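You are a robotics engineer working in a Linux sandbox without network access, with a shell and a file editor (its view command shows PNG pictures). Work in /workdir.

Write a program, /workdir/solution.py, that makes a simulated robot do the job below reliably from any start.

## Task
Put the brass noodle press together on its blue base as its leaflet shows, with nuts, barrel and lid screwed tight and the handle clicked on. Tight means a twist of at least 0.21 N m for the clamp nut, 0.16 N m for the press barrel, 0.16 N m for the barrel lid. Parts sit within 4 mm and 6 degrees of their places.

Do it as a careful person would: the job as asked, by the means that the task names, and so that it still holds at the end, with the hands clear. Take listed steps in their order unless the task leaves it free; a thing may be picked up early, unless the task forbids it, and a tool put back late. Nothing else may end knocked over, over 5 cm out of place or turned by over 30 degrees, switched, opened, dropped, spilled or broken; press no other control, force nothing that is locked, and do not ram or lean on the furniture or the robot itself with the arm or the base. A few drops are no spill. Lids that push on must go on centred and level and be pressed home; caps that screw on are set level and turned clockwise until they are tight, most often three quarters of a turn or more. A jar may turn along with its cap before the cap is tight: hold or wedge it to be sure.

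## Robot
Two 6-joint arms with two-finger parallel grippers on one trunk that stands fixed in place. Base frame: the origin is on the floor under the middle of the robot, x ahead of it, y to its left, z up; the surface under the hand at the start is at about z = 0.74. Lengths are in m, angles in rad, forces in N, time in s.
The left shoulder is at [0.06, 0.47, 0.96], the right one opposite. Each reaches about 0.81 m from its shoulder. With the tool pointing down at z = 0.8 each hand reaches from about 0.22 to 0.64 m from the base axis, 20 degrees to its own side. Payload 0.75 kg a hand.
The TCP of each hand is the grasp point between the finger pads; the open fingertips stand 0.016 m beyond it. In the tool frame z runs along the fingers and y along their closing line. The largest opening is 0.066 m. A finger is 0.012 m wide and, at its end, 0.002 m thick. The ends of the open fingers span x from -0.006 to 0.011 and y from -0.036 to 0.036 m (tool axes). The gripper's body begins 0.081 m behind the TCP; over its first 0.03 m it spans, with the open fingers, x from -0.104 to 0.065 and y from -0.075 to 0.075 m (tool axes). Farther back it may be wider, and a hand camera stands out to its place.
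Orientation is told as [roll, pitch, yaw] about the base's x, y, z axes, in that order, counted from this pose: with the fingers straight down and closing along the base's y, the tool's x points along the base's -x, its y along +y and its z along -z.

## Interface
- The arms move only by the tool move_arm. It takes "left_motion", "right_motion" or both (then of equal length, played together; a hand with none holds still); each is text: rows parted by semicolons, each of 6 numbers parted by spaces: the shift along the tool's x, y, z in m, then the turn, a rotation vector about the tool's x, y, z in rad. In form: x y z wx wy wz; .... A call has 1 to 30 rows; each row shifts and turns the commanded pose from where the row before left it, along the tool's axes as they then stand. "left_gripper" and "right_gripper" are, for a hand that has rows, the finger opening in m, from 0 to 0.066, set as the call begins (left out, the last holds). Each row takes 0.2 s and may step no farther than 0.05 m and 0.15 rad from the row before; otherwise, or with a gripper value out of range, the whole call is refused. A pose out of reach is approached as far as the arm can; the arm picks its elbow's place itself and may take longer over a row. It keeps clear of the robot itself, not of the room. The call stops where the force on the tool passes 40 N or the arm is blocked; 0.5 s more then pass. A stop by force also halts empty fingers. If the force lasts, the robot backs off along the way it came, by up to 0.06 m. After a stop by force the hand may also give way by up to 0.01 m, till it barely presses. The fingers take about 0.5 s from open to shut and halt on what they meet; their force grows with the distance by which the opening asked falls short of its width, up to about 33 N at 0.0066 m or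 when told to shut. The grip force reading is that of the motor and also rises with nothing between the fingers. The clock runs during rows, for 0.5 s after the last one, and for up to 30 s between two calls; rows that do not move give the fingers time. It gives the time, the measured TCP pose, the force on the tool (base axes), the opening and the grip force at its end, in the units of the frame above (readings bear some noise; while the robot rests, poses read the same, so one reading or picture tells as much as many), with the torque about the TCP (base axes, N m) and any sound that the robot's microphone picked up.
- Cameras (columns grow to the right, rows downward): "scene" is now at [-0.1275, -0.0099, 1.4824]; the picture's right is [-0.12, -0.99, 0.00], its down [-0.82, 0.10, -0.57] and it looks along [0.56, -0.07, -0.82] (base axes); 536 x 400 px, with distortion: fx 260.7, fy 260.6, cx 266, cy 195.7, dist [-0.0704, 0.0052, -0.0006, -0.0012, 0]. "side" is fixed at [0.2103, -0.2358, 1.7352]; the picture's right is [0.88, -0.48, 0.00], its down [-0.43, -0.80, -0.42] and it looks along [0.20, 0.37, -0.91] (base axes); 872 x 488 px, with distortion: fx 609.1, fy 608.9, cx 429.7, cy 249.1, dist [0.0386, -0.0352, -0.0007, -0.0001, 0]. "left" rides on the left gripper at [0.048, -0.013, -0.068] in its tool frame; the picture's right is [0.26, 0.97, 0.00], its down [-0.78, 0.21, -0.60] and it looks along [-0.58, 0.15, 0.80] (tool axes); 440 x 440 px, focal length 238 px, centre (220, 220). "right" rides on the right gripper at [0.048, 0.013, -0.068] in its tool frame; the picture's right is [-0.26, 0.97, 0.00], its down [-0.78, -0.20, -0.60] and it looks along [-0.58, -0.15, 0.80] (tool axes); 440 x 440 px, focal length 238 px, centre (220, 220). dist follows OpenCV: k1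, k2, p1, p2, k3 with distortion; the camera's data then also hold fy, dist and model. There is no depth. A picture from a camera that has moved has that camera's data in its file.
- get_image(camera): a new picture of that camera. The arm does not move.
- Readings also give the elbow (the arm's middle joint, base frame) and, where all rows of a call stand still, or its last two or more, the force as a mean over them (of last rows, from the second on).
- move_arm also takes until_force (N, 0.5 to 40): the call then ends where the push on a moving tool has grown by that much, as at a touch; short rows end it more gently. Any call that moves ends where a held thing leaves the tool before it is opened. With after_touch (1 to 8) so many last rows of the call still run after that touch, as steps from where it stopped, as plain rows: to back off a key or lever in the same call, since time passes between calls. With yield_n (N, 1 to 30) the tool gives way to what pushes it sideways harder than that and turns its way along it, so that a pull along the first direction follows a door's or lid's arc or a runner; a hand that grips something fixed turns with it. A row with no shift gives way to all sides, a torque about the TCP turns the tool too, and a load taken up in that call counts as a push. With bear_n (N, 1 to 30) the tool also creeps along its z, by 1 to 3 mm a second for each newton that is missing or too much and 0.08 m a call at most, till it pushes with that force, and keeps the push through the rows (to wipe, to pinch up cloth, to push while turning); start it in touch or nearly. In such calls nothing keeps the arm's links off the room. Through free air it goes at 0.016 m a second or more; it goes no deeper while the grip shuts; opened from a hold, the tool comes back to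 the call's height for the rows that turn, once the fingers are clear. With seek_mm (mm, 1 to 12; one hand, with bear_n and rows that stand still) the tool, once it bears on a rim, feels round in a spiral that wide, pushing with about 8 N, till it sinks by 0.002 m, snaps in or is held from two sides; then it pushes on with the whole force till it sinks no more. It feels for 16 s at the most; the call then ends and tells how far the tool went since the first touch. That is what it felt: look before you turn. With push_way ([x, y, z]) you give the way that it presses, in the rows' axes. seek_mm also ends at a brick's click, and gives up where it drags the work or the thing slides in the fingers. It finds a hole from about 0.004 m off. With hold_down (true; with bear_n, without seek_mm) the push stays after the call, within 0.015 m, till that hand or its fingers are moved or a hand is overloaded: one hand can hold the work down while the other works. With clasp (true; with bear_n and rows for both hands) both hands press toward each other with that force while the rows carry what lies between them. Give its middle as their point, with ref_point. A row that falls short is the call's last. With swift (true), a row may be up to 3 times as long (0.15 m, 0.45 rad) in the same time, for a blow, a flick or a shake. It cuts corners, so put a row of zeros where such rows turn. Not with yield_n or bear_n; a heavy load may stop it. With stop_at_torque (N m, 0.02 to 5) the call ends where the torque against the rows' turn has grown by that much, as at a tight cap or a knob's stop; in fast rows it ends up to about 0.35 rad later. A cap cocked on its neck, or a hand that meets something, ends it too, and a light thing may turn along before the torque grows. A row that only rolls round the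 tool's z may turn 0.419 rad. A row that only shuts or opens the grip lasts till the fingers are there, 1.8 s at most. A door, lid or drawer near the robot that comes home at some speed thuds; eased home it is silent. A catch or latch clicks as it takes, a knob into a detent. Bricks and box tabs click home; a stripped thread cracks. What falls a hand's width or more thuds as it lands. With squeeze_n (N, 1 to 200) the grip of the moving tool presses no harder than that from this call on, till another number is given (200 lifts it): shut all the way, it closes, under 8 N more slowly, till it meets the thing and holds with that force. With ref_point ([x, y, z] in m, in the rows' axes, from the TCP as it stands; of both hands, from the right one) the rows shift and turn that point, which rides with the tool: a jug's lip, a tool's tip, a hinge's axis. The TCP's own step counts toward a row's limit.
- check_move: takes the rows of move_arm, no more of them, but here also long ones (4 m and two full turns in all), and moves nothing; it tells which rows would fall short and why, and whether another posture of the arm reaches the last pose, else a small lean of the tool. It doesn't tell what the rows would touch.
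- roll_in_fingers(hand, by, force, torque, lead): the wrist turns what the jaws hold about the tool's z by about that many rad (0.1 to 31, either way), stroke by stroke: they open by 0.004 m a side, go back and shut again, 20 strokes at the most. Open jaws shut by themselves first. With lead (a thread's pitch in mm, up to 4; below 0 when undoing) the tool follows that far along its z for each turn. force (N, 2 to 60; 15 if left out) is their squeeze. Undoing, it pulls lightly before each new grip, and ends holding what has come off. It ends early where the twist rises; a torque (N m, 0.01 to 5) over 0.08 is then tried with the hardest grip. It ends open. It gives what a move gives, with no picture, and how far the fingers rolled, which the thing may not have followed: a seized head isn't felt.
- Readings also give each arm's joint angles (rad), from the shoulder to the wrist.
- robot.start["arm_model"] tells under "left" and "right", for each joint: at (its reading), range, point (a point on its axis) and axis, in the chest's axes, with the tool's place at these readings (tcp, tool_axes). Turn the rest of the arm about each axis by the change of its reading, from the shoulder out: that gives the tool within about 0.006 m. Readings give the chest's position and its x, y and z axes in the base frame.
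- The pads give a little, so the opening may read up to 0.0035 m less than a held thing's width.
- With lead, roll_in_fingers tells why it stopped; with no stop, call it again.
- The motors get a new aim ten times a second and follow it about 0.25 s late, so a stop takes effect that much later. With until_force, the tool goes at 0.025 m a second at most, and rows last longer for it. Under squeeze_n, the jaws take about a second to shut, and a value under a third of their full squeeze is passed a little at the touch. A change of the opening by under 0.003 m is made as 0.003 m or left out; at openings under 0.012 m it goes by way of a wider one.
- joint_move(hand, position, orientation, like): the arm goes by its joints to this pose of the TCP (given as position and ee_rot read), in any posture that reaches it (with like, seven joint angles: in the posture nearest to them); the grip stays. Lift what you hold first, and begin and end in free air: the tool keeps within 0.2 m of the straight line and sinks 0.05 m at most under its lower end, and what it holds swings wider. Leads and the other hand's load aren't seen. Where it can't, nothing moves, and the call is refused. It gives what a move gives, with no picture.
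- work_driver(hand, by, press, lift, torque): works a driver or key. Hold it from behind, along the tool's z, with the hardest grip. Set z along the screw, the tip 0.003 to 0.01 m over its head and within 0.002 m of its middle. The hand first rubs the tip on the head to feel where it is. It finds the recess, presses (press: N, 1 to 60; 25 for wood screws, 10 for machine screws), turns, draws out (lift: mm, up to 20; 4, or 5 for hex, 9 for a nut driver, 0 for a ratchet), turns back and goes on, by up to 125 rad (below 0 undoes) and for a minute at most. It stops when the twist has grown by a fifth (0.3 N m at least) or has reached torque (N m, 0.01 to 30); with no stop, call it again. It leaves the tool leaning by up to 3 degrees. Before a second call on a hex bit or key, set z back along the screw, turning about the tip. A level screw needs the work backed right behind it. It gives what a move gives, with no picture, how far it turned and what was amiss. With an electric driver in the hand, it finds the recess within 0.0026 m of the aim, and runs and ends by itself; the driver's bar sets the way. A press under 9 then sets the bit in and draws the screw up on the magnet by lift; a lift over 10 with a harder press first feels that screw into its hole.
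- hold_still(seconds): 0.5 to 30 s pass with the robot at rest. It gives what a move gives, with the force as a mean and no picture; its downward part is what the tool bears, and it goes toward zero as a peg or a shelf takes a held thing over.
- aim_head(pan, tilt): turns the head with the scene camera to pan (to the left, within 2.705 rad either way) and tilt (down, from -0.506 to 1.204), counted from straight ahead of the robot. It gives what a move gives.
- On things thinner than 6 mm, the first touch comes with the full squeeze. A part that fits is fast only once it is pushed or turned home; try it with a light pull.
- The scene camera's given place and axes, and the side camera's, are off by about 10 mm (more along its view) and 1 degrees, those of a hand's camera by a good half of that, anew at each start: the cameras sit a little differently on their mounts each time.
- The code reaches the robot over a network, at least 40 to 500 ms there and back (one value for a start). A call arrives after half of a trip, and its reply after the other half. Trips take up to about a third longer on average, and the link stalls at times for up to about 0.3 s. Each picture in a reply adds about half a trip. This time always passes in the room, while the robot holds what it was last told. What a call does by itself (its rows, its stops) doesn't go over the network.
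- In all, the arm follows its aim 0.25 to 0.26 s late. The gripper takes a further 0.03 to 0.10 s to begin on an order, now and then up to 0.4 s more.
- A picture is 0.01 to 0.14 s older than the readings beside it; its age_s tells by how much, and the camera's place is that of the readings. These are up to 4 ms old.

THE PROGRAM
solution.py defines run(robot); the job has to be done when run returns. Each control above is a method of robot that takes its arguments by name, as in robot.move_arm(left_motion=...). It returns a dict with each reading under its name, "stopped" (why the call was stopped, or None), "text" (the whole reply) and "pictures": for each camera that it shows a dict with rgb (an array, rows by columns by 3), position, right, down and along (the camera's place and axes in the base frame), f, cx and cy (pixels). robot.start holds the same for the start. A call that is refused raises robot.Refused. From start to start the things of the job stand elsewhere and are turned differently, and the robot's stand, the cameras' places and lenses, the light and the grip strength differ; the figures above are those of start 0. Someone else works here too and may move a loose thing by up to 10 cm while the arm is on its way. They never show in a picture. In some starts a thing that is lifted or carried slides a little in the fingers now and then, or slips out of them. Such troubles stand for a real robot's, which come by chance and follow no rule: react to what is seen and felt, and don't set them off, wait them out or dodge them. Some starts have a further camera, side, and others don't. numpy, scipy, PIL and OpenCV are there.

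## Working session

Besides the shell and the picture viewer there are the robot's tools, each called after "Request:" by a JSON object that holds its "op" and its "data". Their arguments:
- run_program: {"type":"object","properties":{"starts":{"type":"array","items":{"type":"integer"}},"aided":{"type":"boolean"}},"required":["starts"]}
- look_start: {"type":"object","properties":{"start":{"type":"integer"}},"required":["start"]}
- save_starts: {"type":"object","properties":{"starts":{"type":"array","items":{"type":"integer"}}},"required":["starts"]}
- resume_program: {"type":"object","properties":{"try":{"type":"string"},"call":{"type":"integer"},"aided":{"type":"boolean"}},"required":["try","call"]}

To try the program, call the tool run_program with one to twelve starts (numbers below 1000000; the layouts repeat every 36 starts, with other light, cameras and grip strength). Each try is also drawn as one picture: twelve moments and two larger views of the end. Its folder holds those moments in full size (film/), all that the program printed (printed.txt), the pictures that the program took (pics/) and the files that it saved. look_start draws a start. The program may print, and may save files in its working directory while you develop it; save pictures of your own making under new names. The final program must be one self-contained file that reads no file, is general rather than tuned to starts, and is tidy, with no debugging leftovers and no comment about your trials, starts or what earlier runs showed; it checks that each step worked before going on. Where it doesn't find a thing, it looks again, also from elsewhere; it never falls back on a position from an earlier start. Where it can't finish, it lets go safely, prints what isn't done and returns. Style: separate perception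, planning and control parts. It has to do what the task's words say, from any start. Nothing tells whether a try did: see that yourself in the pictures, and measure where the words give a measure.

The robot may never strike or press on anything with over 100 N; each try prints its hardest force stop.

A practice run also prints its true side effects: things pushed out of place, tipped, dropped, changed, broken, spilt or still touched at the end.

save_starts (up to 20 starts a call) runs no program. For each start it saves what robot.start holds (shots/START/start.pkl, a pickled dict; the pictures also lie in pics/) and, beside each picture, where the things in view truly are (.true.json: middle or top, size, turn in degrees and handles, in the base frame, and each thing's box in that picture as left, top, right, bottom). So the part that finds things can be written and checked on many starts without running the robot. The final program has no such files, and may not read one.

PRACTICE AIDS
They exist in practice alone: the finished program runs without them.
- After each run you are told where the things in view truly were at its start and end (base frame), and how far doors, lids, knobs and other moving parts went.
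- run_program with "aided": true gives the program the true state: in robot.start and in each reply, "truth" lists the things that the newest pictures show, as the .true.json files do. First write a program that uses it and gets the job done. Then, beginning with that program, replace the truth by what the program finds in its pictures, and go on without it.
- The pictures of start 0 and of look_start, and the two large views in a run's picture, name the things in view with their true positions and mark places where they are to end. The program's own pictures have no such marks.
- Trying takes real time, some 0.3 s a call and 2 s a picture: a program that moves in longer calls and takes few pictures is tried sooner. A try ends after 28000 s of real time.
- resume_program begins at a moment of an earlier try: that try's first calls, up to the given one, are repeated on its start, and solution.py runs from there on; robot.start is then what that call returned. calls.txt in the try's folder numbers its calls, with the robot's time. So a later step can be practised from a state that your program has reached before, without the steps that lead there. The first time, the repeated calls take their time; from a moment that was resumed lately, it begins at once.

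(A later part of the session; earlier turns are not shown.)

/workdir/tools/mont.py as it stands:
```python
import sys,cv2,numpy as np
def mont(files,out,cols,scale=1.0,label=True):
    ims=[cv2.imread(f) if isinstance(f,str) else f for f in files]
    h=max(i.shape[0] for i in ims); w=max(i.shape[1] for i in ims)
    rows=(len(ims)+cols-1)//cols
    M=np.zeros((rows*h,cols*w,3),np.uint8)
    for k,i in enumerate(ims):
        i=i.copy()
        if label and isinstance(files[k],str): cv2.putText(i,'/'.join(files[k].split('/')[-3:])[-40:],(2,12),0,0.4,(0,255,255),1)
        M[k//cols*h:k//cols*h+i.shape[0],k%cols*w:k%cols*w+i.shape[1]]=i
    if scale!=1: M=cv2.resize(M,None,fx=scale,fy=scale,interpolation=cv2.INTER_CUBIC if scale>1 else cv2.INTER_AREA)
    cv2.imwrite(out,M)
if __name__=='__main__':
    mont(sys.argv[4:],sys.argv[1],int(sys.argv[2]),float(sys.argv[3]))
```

View /workdir/v/m.png

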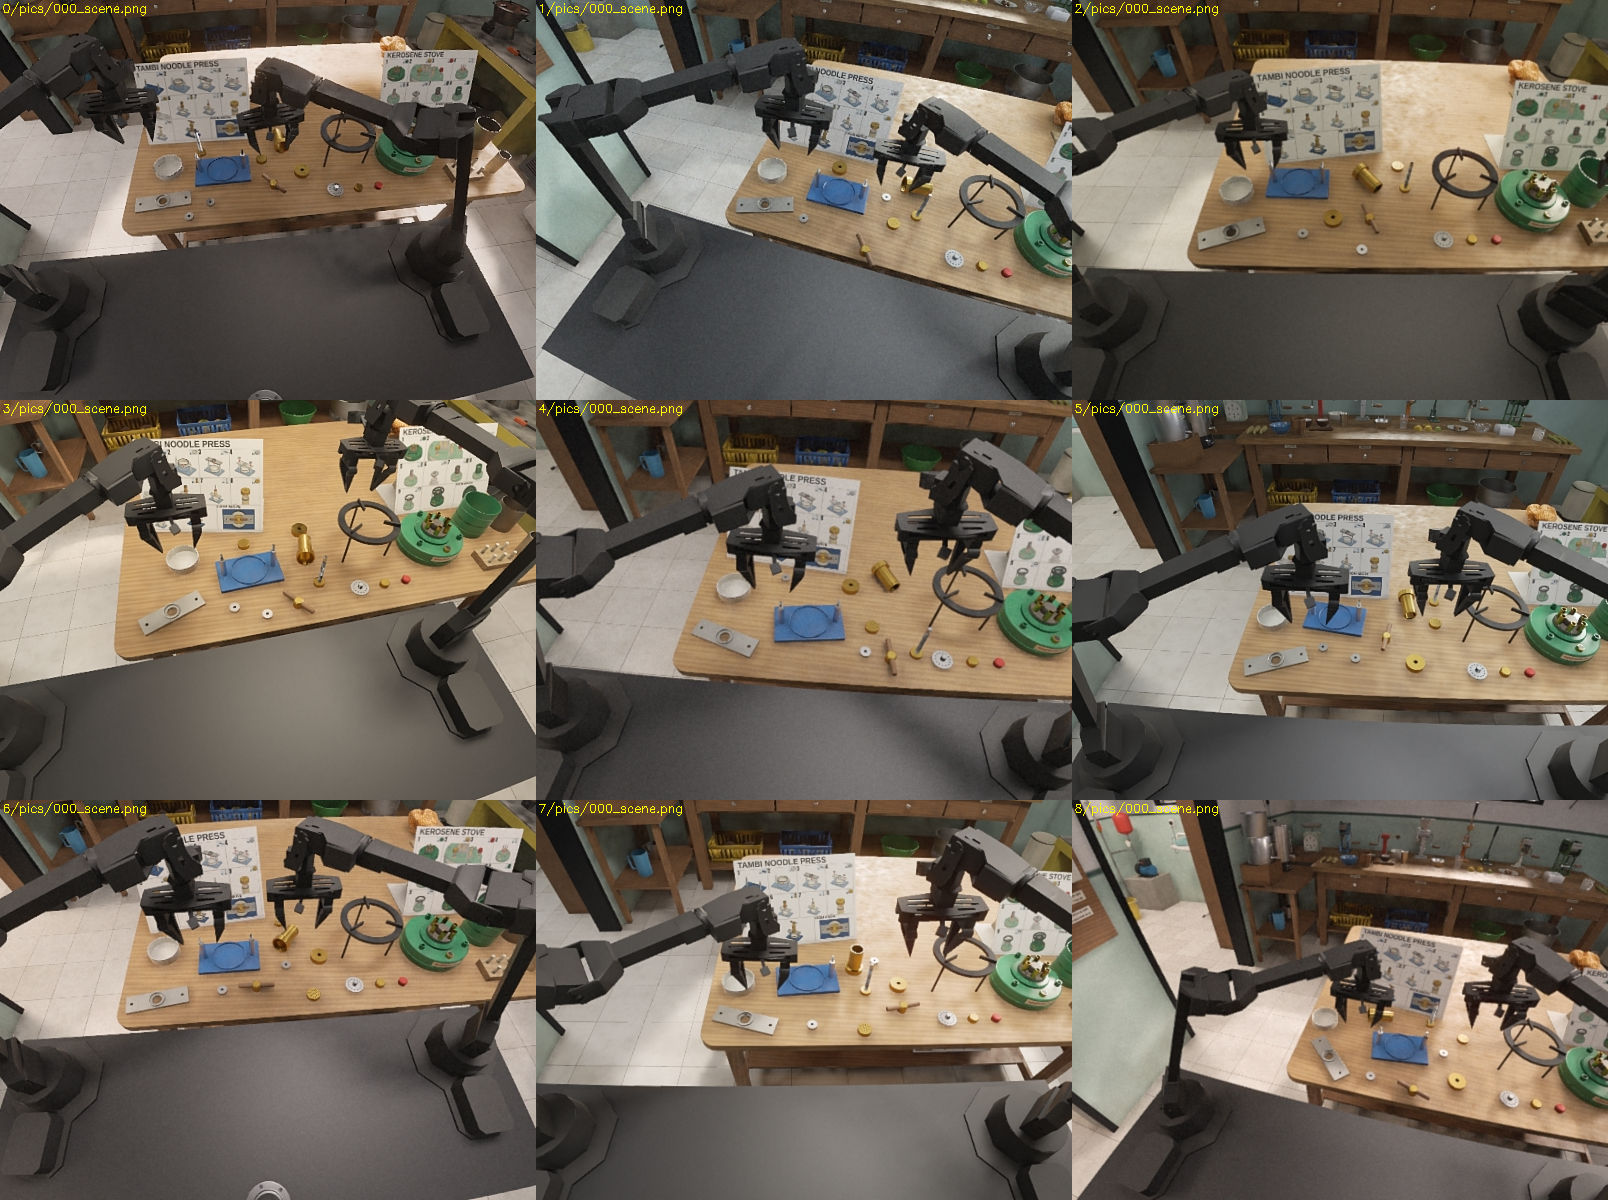

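```bash
cd /workdir; for n in "press base" "press barrel" ; do grep "$n" starts.txt | cat -n | cut -c1-110; done; python3 - <<'E'
import re,collections,numpy as np
D=collections.defaultdict(list)
for l in open('starts.txt'):
    m=re.match(r'\s+([a-z ]+) (\[.*?\]) (\[.*?\]) (\S+) (\S+) (\[.*\])',l)
    if m: D[m[1]].append(eval(m[2])+eval(m[3])+[float(m[4]),float(m[5])])
np.set_printoptions(suppress=True,linewidth=200)
for k,v in D.items():
    v=np.array(v); print(k,len(v),v.min(0),v.max(0))
E
```

```text
     1	    press base [0.51, 0.075, 0.794] [0.2, 0.124, 0.109] -90.0 0 [0.74, 0.849]
     2	    press base [0.46, 0.075, 0.794] [0.2, 0.124, 0.109] -90.0 0 [0.74, 0.849]
     3	    press base [0.534, 0.121, 0.794] [0.2, 0.124, 0.109] -91.0 0 [0.74, 0.849]
     4	    press base [0.459, -0.093, 0.794] [0.2, 0.124, 0.109] -87.0 0 [0.74, 0.849]
     5	    press base [0.419, 0.006, 0.794] [0.2, 0.124, 0.109] -83.0 0 [0.74, 0.849]
     6	    press base [0.566, 0.066, 0.794] [0.2, 0.124, 0.109] -99.0 0 [0.74, 0.849]
     7	    press base [0.469, 0.074, 0.794] [0.2, 0.124, 0.109] -90.0 0 [0.74, 0.849]
     8	    press base [0.585, -0.044, 0.794] [0.2, 0.124, 0.109] 95.0 0 [0.74, 0.849]
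     9	    press base [0.497, -0.054, 0.794] [0.2, 0.124, 0.109] -84.0 0 [0.74, 0.849]
    10	    press base [0.486, 0.055, 0.794] [0.2, 0.124, 0.109] 16.0 0 [0.74, 0.849]
    11	    press base [0.548, -0.024, 0.794] [0.2, 0.124, 0.109] 102.0 0 [0.74, 0.849]
    12	    press base [0.429, 0.111, 0.794] [0.2, 0.124, 0.109] -96.0 0 [0.74, 0.849]
    13	    press base [0.466, -0.115, 0.794] [0.2, 0.124, 0.109] -170.0 0 [0.74, 0.849]
    14	    press base [0.432, 0.118, 0.794] [0.2, 0.124, 0.109] -92.0 0 [0.74, 0.849]
    15	    press base [0.505, 0.091, 0.794] [0.2, 0.124, 0.109] -84.0 0 [0.74, 0.849]
    16	    press base [0.492, 0.06, 0.794] [0.2, 0.124, 0.109] 91.0 0 [0.74, 0.849]
    17	    press base [0.429, -0.028, 0.794] [0.2, 0.124, 0.109] -89.0 0 [0.74, 0.849]
    18	    press base [0.331, -0.003, 0.794] [0.2, 0.124, 0.109] 8.0 0 [0.74, 0.849]
    19	    press base [0.591, -0.086, 0.794] [0.2, 0.124, 0.109] 7.0 0 [0.74, 0.849]
    20	    press base [0.511, -0.027, 0.794] [0.2, 0.124, 0.109] -81.0 0 [0.74, 0.849]
    21	    press base [0.43, 0.032, 0.794] [0.2, 0.124, 0.109] 74.0 0 [0.74, 0.849]
    22	    press base [0.41, 0.125, 0.794] [0.2, 0.124, 0.109] -90.0 0 [0.74, 0.849]
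    23	    press base [0.51, 0.075, 0.794] [0.2, 0.124, 0.109] -90.0 0 [0.74, 0.849]
    24	    press base [0.347, 0.027, 0.794] [0.2, 0.124, 0.109] -81.0 0 [0.74, 0.849]
    25	    press base [0.528, -0.083, 0.794] [0.2, 0.124, 0.109] -87.0 0 [0.74, 0.849]
    26	    press base [0.389, 0.115, 0.794] [0.2, 0.124, 0.109] -94.0 0 [0.74, 0.849]
    27	    press base [0.532, 0.072, 0.794] [0.2, 0.124, 0.109] -95.0 0 [0.74, 0.849]
    28	    press base [0.365, -0.045, 0.794] [0.2, 0.124, 0.109] -80.0 0 [0.74, 0.849]
    29	    press base [0.369, 0.047, 0.794] [0.2, 0.124, 0.109] -99.0 0 [0.74, 0.849]
    30	    press base [0.427, 0.116, 0.794] [0.2, 0.124, 0.109] -88.0 0 [0.74, 0.849]
    31	    press base [0.4, 0.034, 0.794] [0.2, 0.124, 0.109] -91.0 0 [0.74, 0.849]
    32	    press base [0.374, 0.034, 0.794] [0.2, 0.124, 0.109] -85.0 0 [0.74, 0.849]
    33	    press base [0.477, -0.065, 0.794] [0.2, 0.124, 0.109] 161.0 0 [0.74, 0.849]
    34	    press base [0.46, -0.025, 0.794] [0.2, 0.124, 0.109] -90.0 0 [0.74, 0.849]
    35	    press base [0.388, -0.02, 0.794] [0.2, 0.124, 0.109] -5.0 0 [0.74, 0.849]
    36	    press base [0.583, 0.03, 0.794] [0.2, 0.124, 0.109] -83.0 0 [0.74, 0.849]
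     1	    press barrel [0.627, -0.152, 0.767] [0.06, 0.06, 0.095] 6.0 96 [0.732, 0.801]
     2	    press barrel [0.559, -0.184, 0.767] [0.06, 0.06, 0.095] -82.0 96 [0.732, 0.801]
     3	    press barrel [0.542, -0.106, 0.767] [0.06, 0.06, 0.095] -141.0 96 [0.732, 0.801]
     4	    press barrel [0.501, -0.288, 0.767] [0.06, 0.06, 0.095] -15.0 96 [0.732, 0.801]
     5	    press barrel [0.612, -0.237, 0.767] [0.06, 0.06, 0.095] -151.0 96 [0.732, 0.801]
     6	    press barrel [0.627, -0.186, 0.767] [0.06, 0.06, 0.095] -176.0 96 [0.732, 0.801]
     7	    press barrel [0.524, -0.124, 0.767] [0.06, 0.06, 0.095] -36.0 96 [0.732, 0.801]
     8	    press barrel [0.642, -0.205, 0.787] [0.06, 0.06, 0.095] -69.0 0 [0.74, 0.835]
     9	    press barrel [0.627, 0.036, 0.767] [0.06, 0.06, 0.095] -76.0 96 [0.732, 0.801]
    10	    press barrel [0.307, -0.022, 0.767] [0.06, 0.06, 0.095] -4.0 96 [0.732, 0.801]
    11	    press barrel [0.624, -0.257, 0.767] [0.06, 0.06, 0.095] 70.0 96 [0.732, 0.801]
    12	    press barrel [0.498, -0.062, 0.767] [0.06, 0.06, 0.095] 84.0 96 [0.732, 0.801]
    13	    press barrel [0.591, -0.274, 0.767] [0.06, 0.06, 0.095] 30.0 96 [0.732, 0.801]
    14	    press barrel [0.241, -0.038, 0.767] [0.06, 0.06, 0.095] 124.0 96 [0.732, 0.801]
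    15	    press barrel [0.557, -0.091, 0.767] [0.06, 0.06, 0.095] 128.0 96 [0.732, 0.801]
    16	    press barrel [0.525, -0.277, 0.767] [0.06, 0.06, 0.095] -177.0 96 [0.732, 0.801]
    17	    press barrel [0.306, -0.076, 0.767] [0.06, 0.06, 0.095] 88.0 96 [0.732, 0.801]
    18	    press barrel [0.561, -0.222, 0.767] [0.06, 0.06, 0.095] -150.0 96 [0.732, 0.801]
    19	    press barrel [0.675, -0.219, 0.767] [0.06, 0.06, 0.095] -173.0 96 [0.732, 0.801]
    20	    press barrel [0.577, -0.208, 0.767] [0.06, 0.06, 0.095] -16.0 96 [0.732, 0.801]
    21	    press barrel [0.423, -0.161, 0.787] [0.06, 0.06, 0.095] -83.0 0 [0.74, 0.835]
    22	    press barrel [0.395, -0.067, 0.767] [0.06, 0.06, 0.095] -178.0 96 [0.732, 0.801]
    23	    press barrel [0.489, -0.093, 0.767] [0.06, 0.06, 0.095] -58.0 96 [0.732, 0.801]
    24	    press barrel [0.47, -0.197, 0.767] [0.06, 0.06, 0.095] -90.0 96 [0.732, 0.801]
    25	    press barrel [0.552, -0.259, 0.767] [0.06, 0.06, 0.095] 25.0 96 [0.732, 0.801]
    26	    press barrel [0.475, -0.145, 0.767] [0.06, 0.06, 0.095] 75.0 96 [0.732, 0.801]
    27	    press barrel [0.473, -0.115, 0.767] [0.06, 0.06, 0.095] -23.0 96 [0.732, 0.801]
    28	    press barrel [0.512, -0.067, 0.767] [0.06, 0.06, 0.095] -96.0 96 [0.732, 0.801]
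    29	    press barrel [0.344, -0.264, 0.767] [0.06, 0.06, 0.095] -119.0 96 [0.732, 0.801]
    30	    press barrel [0.514, -0.074, 0.767] [0.06, 0.06, 0.095] -125.0 96 [0.732, 0.801]
    31	    press barrel [0.484, -0.263, 0.767] [0.06, 0.06, 0.095] -121.0 96 [0.732, 0.801]
    32	    press barrel [0.431, -0.215, 0.767] [0.06, 0.06, 0.095] 76.0 96 [0.732, 0.801]
    33	    press barrel [0.548, -0.226, 0.767] [0.06, 0.06, 0.095] 95.0 96 [0.732, 0.801]
    34	    press barrel [0.547, -0.316, 0.767] [0.06, 0.06, 0.095] -167.0 96 [0.732, 0.801]
    35	    press barrel [0.457, -0.174, 0.767] [0.06, 0.06, 0.095] 85.0 96 [0.732, 0.801]
    36	    press barrel [0.64, -0.297, 0.767] [0.06, 0.06, 0.095] 99.0 96 [0.732, 0.801]
barrel lid 36 [   0.265   -0.375    0.749    0.056    0.056    0.019 -175.       0.   ] [  0.608   0.097   0.749   0.056   0.056   0.019 173.      0.   ]
clamp nut 72 [   0.217   -0.359    0.747    0.03     0.03     0.015 -177.       0.   ] [  0.674   0.414   0.747   0.03    0.03    0.015 176.      0.   ]
cross handle 36 [   0.234   -0.36     0.754    0.11     0.028    0.028 -176.       0.   ] [  0.486  -0.01    0.754   0.11    0.028   0.028 167.      0.   ]
enamel dish 36 [   0.367    0.093    0.755    0.104    0.104    0.03  -178.       0.   ] [  0.634   0.357   0.755   0.104   0.104   0.03  177.      0.   ]
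filler cap 29 [ 0.275 -0.55   0.748  0.03   0.03   0.016 90.     0.   ] [ 0.425 -0.35   0.748  0.03   0.03   0.016 90.     0.   ]
flame spreader 36 [  0.275  -0.465   0.754   0.058   0.058   0.028 -90.      0.   ] [  0.425  -0.265   0.754   0.058   0.058   0.028 -90.      0.   ]
pierced die 36 [   0.243   -0.384    0.748    0.041    0.041    0.016 -178.       0.   ] [  0.619   0.231   0.748   0.041   0.041   0.016 169.      0.   ]
plunger 36 [   0.293   -0.381    0.803    0.035    0.035    0.126 -180.       0.   ] [  0.693   0.157   0.803   0.035   0.035   0.126 179.      0.   ]
pot stand 34 [  0.435  -0.53    0.811   0.194   0.194   0.143 -90.      0.   ] [  0.585  -0.33    0.811   0.194   0.194   0.143 -90.      0.   ]
press barrel 36 [   0.241   -0.316    0.767    0.06     0.06     0.095 -178.       0.   ] [  0.675   0.036   0.787   0.06    0.06    0.095 128.     96.   ]
press base 36 [   0.331   -0.115    0.794    0.2      0.124    0.109 -170.       0.   ] [  0.591   0.125   0.794   0.2     0.124   0.109 161.      0.   ]
press bridge 36 [   0.228    0.063    0.748    0.19     0.058    0.017 -137.       0.   ] [  0.46    0.36    0.748   0.19    0.058   0.017 161.      0.   ]
press leaflet 14 [  0.631  -0.02    0.873   0.42    0.193   0.265 -99.      0.   ] [  0.757   0.216   0.873   0.42    0.193   0.265 -80.      0.   ]
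stove tank 1 [  0.46   -0.625   0.798   0.216   0.216   0.116 -90.      0.   ] [  0.46   -0.625   0.798   0.216   0.216   0.116 -90.      0.   ]
wick knob 17 [ 0.275 -0.625  0.749  0.027  0.027  0.018 90.     0.   ] [ 0.425 -0.425  0.749  0.027  0.027  0.018 90.     0.   ]
```

```bash
cd /workdir; python3 tools/mont.py v/m.png 3 0.7 $(for i in 1 2 3 4 5 6 7 8 9 10 11 12; do echo shots/$i/pics/000_side.png; done)
```

```text
(no output)
```

View /workdir/v/m.png

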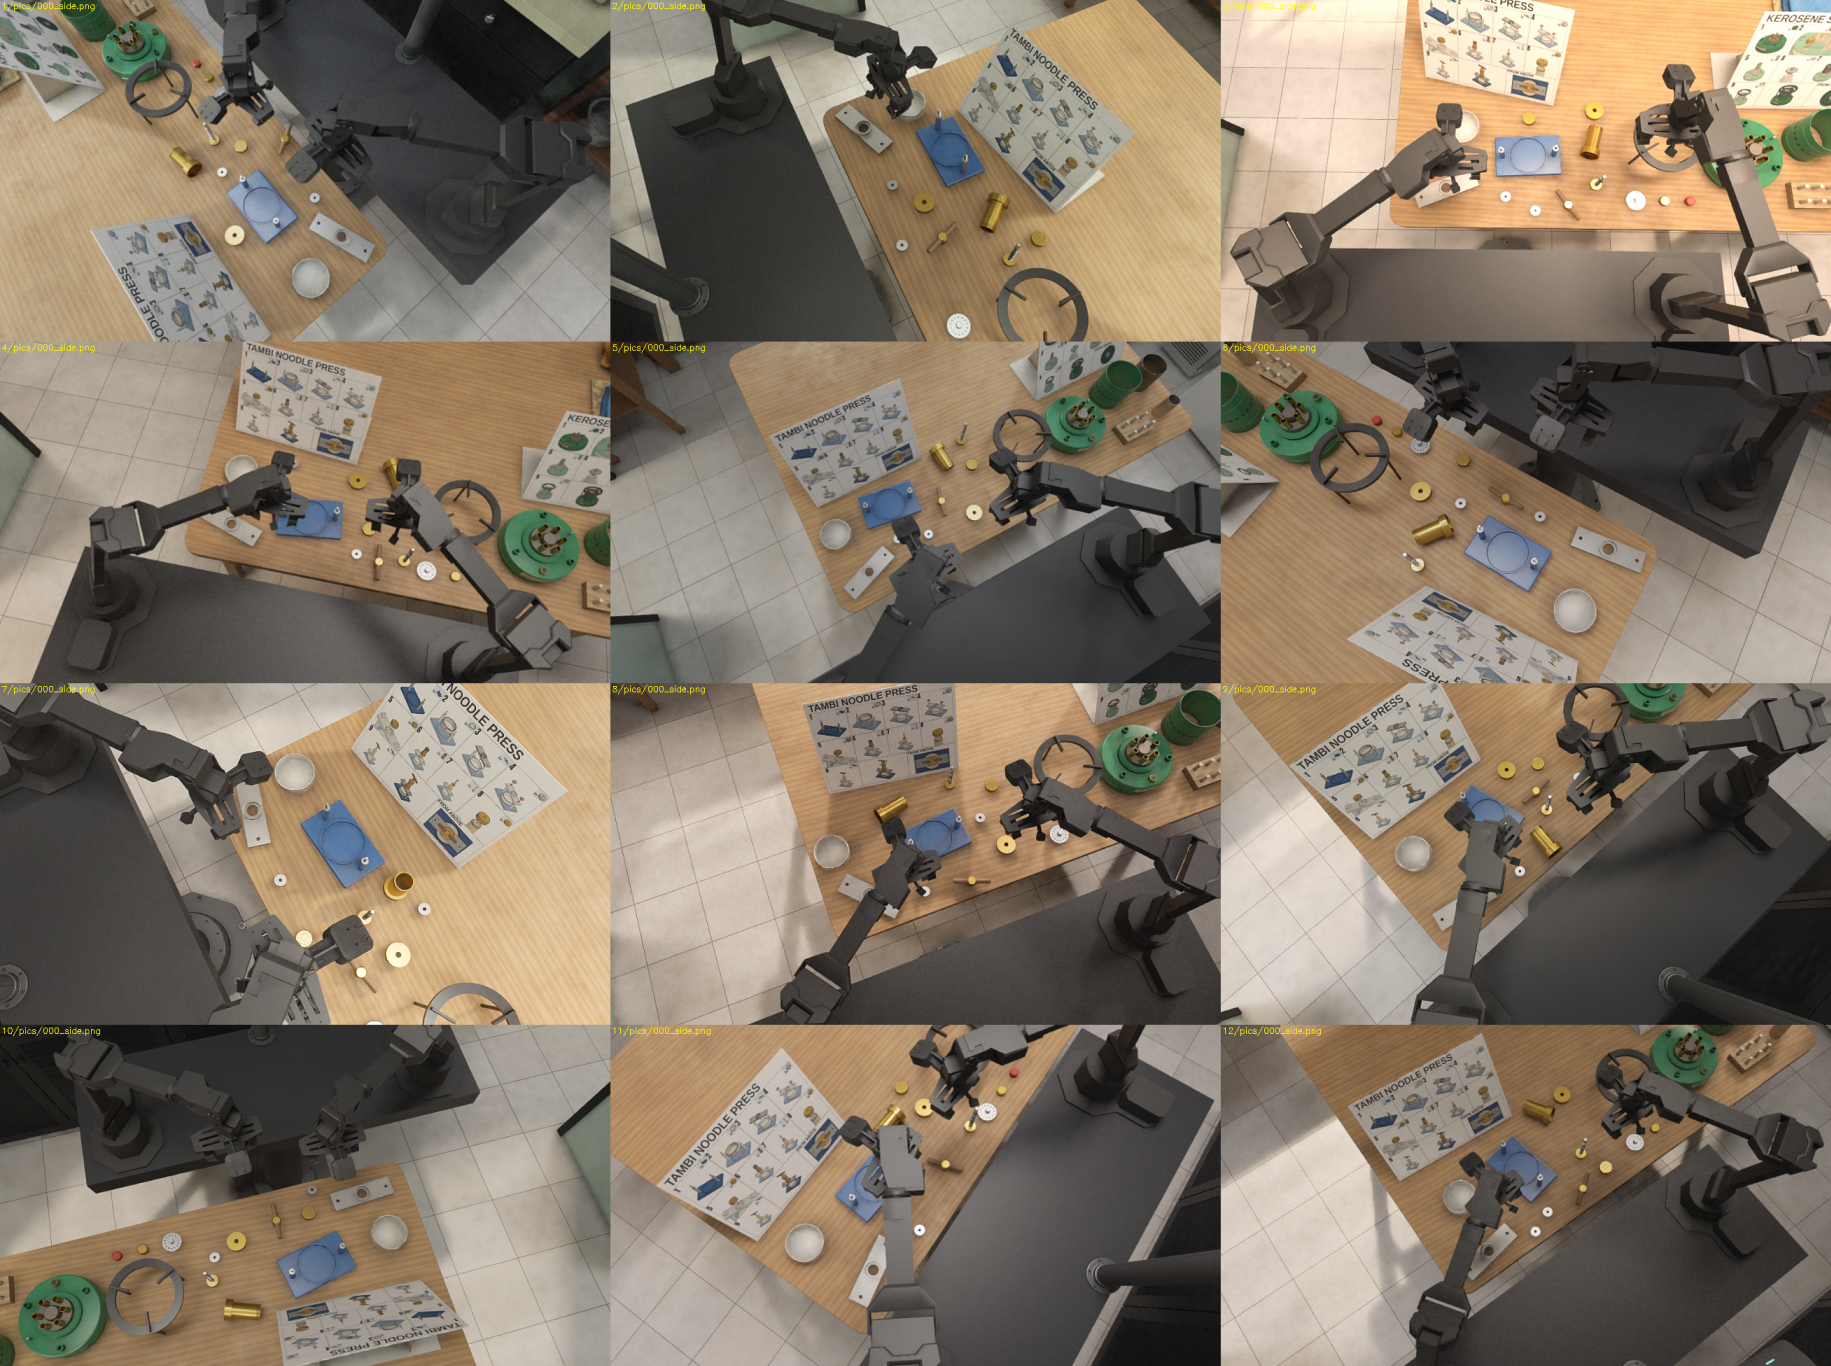

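```bash
cd /workdir; cat > tools/base.py <<'E'
import numpy as np, pickle, cv2
from scipy.spatial.transform import Rotation as Rot
np.set_printoptions(precision=4,suppress=True,linewidth=200)
R0=np.diag([-1.,1,-1])
def rpy2R(r): return Rot.from_euler('xyz',r).as_matrix()@R0
def R2rpy(R): return Rot.from_matrix(R@R0).as_euler('xyz')
class B:
    def __init__(s,robot):
        s.r=robot; s.last=robot.start; s.log=[]
        s.cmd={h:(np.array(s.last[h+'_position']),rpy2R(s.last[h+'_ee_rot'])) for h in('left','right')}
    def pose(s,h): return np.array(s.last[h+'_position']),rpy2R(s.last[h+'_ee_rot'])
    def rec(s,o,tag=''):
        if 'left_position' in o: s.last=o
        s.log.append((tag,dict(o))); return o
    def rows(s,h,p,R,step=0.03,rstep=0.12,n=None):
        p0,Ra=s.cmd[h]; rv=Rot.from_matrix(Ra.T@R).as_rotvec()
        n=n or max(1,int(np.ceil(max(np.linalg.norm(p-p0)/step,np.linalg.norm(rv)/rstep))))
        out=[];Rc=Ra
        for i in range(n):
            out.append(list(Rc.T@(p-p0)/n)+list(rv/n)); Rc=Rc@Rot.from_rotvec(rv/n).as_matrix()
        return out
    def go(s,h,p,R,grip=None,tag='',step=0.03,**kw):
        p=np.array(p,float); rows=s.rows(h,p,R,step)
        for i in range(0,len(rows),30):
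            a={h+'_motion':'; '.join(' '.join('%.5f'%v for v in r) for r in rows[i:i+30])}
            if grip is not None: a[h+'_gripper']=grip
            o=s.rec(s.r.move_arm(**a,**kw),tag)
        s.cmd[h]=(p,R); q,Q=s.pose(h)
        print(tag,h,'t',o['time_s'],'cmd',p,'err',q-p,'rerr',np.degrees(Rot.from_matrix(Q@R.T).as_rotvec()).round(2),'F',o[h+'_contact_force'],'w',o[h+'_width'],o['stopped'],list(o.get('pictures',{})))
        return o
    def pic(s,c,tag=''):
        return s.rec(s.r.get_image(camera=c),tag)
    def save(s): pickle.dump(s.log,open('log.pkl','wb'))
def look_R(h,along,up=(0,0,1)):
    """tool rotation so that the hand camera looks along 'along' with tool x roughly 'up' side"""
    sg=1 if h=='left' else -1
    a=np.array([-0.58,0.15*sg,0.80]);a/=np.linalg.norm(a)
    d=np.array([-0.78,0.21*sg,-0.6]);d-=a*(a@d);d/=np.linalg.norm(d)
    A=np.array(along,float);A/=np.linalg.norm(A);D=np.array(up,float);D-=A*(A@D);D/=np.linalg.norm(D)
    return np.c_[A,D,np.cross(A,D)]@np.c_[a,d,np.cross(a,d)].T
E
cat tools/base.py > solution.py; cat >> solution.py <<'E'
def run(robot):
    b=B(robot)
    print(robot.start.keys())
    T={t['name']:t for t in robot.start['truth']}
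    print(T)
    o=b.go('right',[0.4,-0.2,1.0],rpy2R([0,0,0]),tag='a'); print(o['text']); print(o.keys())
    o=b.go('left',[0.5,0.15,1.0],rpy2R([0,-0.3,0]),tag='b')
    o=b.pic('left'); print(o['text'],o.keys())
    for y,z,x in [(0.18,1.0,0.62),(0.08,1.0,0.62),(-0.02,1.0,0.62),(-0.02,0.93,0.6),(0.08,0.93,0.59),(0.18,0.93,0.57)]:
        b.go('left',[x,y,z],rpy2R([0,-0.3,0]),tag='c')
        b.pic('left')
    b.go('left',[0.5,0.15,1.0],rpy2R([0,-0.3,0]),tag='b')
    b.save()
E
```

```text
(no output)
```

Request:
{"op": "run_program", "data": {"starts": [2], "aided": true}}

```text
start 2: the program ran to its end; ended at 15 s after 16 calls; force stops 0; side effects: none; picture: runs/004_start2/film.png
truly, at the start (base frame, m): press base middle [0.534, 0.121, 0.794], turned -91.0 degrees; enamel dish middle [0.493, 0.315, 0.755], turned 120.0 degrees; press bridge middle [0.34, 0.301, 0.748], turned -70.0 degrees; pierced die middle [0.618, -0.214, 0.748], turned -164.0 degrees; plunger middle [0.52, -0.228, 0.803], turned -81.0 degrees; clamp nut middle [0.338, 0.092, 0.747], turned -75.0 degrees; clamp nut middle [0.288, -0.076, 0.747], turned 86.0 degrees; press barrel middle [0.542, -0.106, 0.767], turned -141.0 degrees; barrel lid middle [0.394, 0.006, 0.749], turned -33.0 degrees; cross handle middle [0.391, -0.104, 0.754], turned 21.0 degrees; stove tank middle [0.46, -0.625, 0.798], turned -90.0 degrees; wick knob middle [0.325, -0.475, 0.749], turned 90.0 degrees; pot stand middle [0.485, -0.38, 0.811], turned -90.0 degrees; filler cap middle [0.325, -0.4, 0.748], turned 90.0 degrees; press leaflet middle [0.756, 0.053, 0.873], turned -80.0 degrees; flame spreader middle [0.325, -0.315, 0.754], turned -90.0 degrees
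truly, at the end (base frame, m): press base middle [0.534, 0.121, 0.794], turned -91.0 degrees; enamel dish middle [0.493, 0.315, 0.755], turned 120.0 degrees; press bridge middle [0.34, 0.301, 0.748], turned -70.0 degrees; pierced die middle [0.618, -0.214, 0.748], turned -164.0 degrees; plunger middle [0.52, -0.228, 0.803], turned -81.0 degrees; clamp nut middle [0.338, 0.092, 0.747], turned -75.0 degrees; clamp nut middle [0.288, -0.076, 0.747], turned 86.0 degrees; press barrel middle [0.542, -0.106, 0.767], turned -141.0 degrees; barrel lid middle [0.394, 0.006, 0.749], turned -33.0 degrees; cross handle middle [0.391, -0.104, 0.754], turned 21.0 degrees; pot stand middle [0.485, -0.38, 0.811], turned -90.0 degrees; flame spreader middle [0.325, -0.315, 0.754], turned -90.0 degrees; filler cap middle [0.325, -0.4, 0.748], turned 90.0 degrees; wick knob middle [0.325, -0.475, 0.749], turned 90.0 degrees; press leaflet middle [0.756, 0.053, 0.873], turned -80.0 degrees
: -90.0, 'tilt': 0, 'foot_top_z': [0.74, 0.768]}}
a right t 4.0 cmd [ 0.4 -0.2  1. ] err [-0.0023 -0.0038 -0.0064] rerr [-1.2   0.11  0.17] F [-7.4, -6.1, -2.5] w 0.0661 None []
time_s: 4.0
left_position: [0.3785, 0.1772, 0.9971]
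left_ee_rot: [0.015, 0.016, -0.004]
left_contact_force: [2.1, -1.9, 0.7]
left_torque: [0.07, 0.03, -0.01]
left_width: 0.0661
left_grip_force: 0.0
left_joint angles: [0.744, 0.278, 0.0, 1.412, 0.0, 1.475, 0.74]
left_elbow: [0.1621, 0.376, 1.2319]
right_position: [0.3977, -0.2038, 0.9936]
right_ee_rot: [-0.021, 0.002, 0.003]
right_contact_force: [-7.4, -6.1, -2.5]
right_torque: [0.08, -0.03, 0.05]
right_width: 0.0661
right_grip_force: 0.0
right_joint angles: [0.674, 0.264, 0.0, 1.443, -0.014, 1.45, 0.672]
right_elbow: [0.1659, -0.385, 1.2342]
right joints allow a turn about the tool's z of: [2.269, -3.665]
chest position: [0.0003, -0.0001, 0.96]
chest axes: [[1.0, 0.0, 0.0], [0.0, 1.0, 0.0], [0.0, 0.0, 1.0]]
head pan, tilt: [-0.005, 0.874]
dict_keys(['stopped', 'text', 'time_s', 'left_position', 'left_ee_rot', 'left_contact_force', 'left_torque', 'left_width', 'left_grip_force', 'left_joint angles', 'left_elbow', 'right_position', 'right_ee_rot', 'right_contact_force', 'right_torque', 'right_width', 'right_grip_force', 'right_joint angles', 'right_elbow', "right joints allow a turn about the tool's z of", 'chest position', 'chest axes', 'head pan, tilt', 'truth', 'pictures'])
b left t 5.6 cmd [0.5  0.15 1.  ] err [-0.0046 -0.0001  0.0001] rerr [ 0.06  0.57 -0.1 ] F [-8.8, 6.4, -2.4] w 0.0661 None []
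taken dict_keys(['stopped', 'text', 'taken', 'truth', 'pictures'])
c left t 7.2 cmd [0.62 0.18 1.  ] err [-0.0294 -0.0071 -0.0027] rerr [0.16 0.69 0.16] F [-8.9, 5.5, -2.4] w 0.0661 None []
c left t 8.1 cmd [0.62 0.08 1.  ] err [-0.0286  0.0922 -0.0005] rerr [-0.06  0.4   0.16] F [-6.5, 4.0, -0.2] w 0.0661 None []
c left t 9.2 cmd [ 0.62 -0.02  1.  ] err [-0.0284  0.192  -0.0004] rerr [-0.06  0.4   0.16] F [-5.8, 3.5, -0.4] w 0.0661 None []
c left t 10.6 cmd [ 0.6  -0.02  0.93] err [-0.0282  0.1911 -0.0133] rerr [0.44 1.37 0.02] F [14.8, -8.8, -0.2] w 0.0661 None []
c left t 12.1 cmd [0.59 0.08 0.93] err [-0.0301  0.1874 -0.0106] rerr [0.11 1.15 0.15] F [11.5, -6.0, -0.7] w 0.0661 None []
c left t 13.7 cmd [0.57 0.18 0.93] err [-0.0305  0.1867 -0.0088] rerr [-0.39  0.97  0.17] F [9.5, -3.6, -1.4] w 0.0661 None []
b left t 15.2 cmd [0.5  0.15 1.  ] err [-0.0287  0.1894 -0.0054] rerr [-0.49  0.57 -0.04] F [8.1, -2.0, 0.9] w 0.0661 None []
```

```bash
cd /workdir; ls -R runs/004_start2 | head -60; cat runs/004_start2/calls.txt | cut -c1-250; python3 tools/mont.py v/m.png 3 1.4 $(ls runs/004_start2/pics/*left.png | tail -6)
```

```text
runs/004_start2:
calls.txt
film
film.png
log.pkl
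pics
printed.txt
solution.py

runs/004_start2/film:
00_0s.png
01_0s.png
02_6s.png
03_6s.png
04_6s.png
05_6s.png
06_11s.png
07_11s.png
08_11s.png
09_11s.png
10_15s.png
11_15s.png

runs/004_start2/pics:
000_left.json
000_left.png
000_right.json
000_right.png
000_scene.json
000_scene.png
000_side.json
000_side.png
004_left.json
004_left.png
006_left.json
006_left.png
008_left.json
008_left.png
010_left.json
010_left.png
012_left.json
012_left.png
015_left.json
015_left.png
017_left.json
017_left.png
1 4.0 s move_arm
2 5.6 s move_arm
3 5.7 s get_image
4 7.2 s move_arm
5 7.3 s get_image
6 8.1 s move_arm
7 8.2 s get_image
8 9.2 s move_arm
9 9.3 s get_image
10 10.6 s move_arm
11 10.7 s get_image
12 12.1 s move_arm
13 12.2 s get_image
14 13.7 s move_arm
15 13.8 s get_image
16 15.2 s move_arm
```

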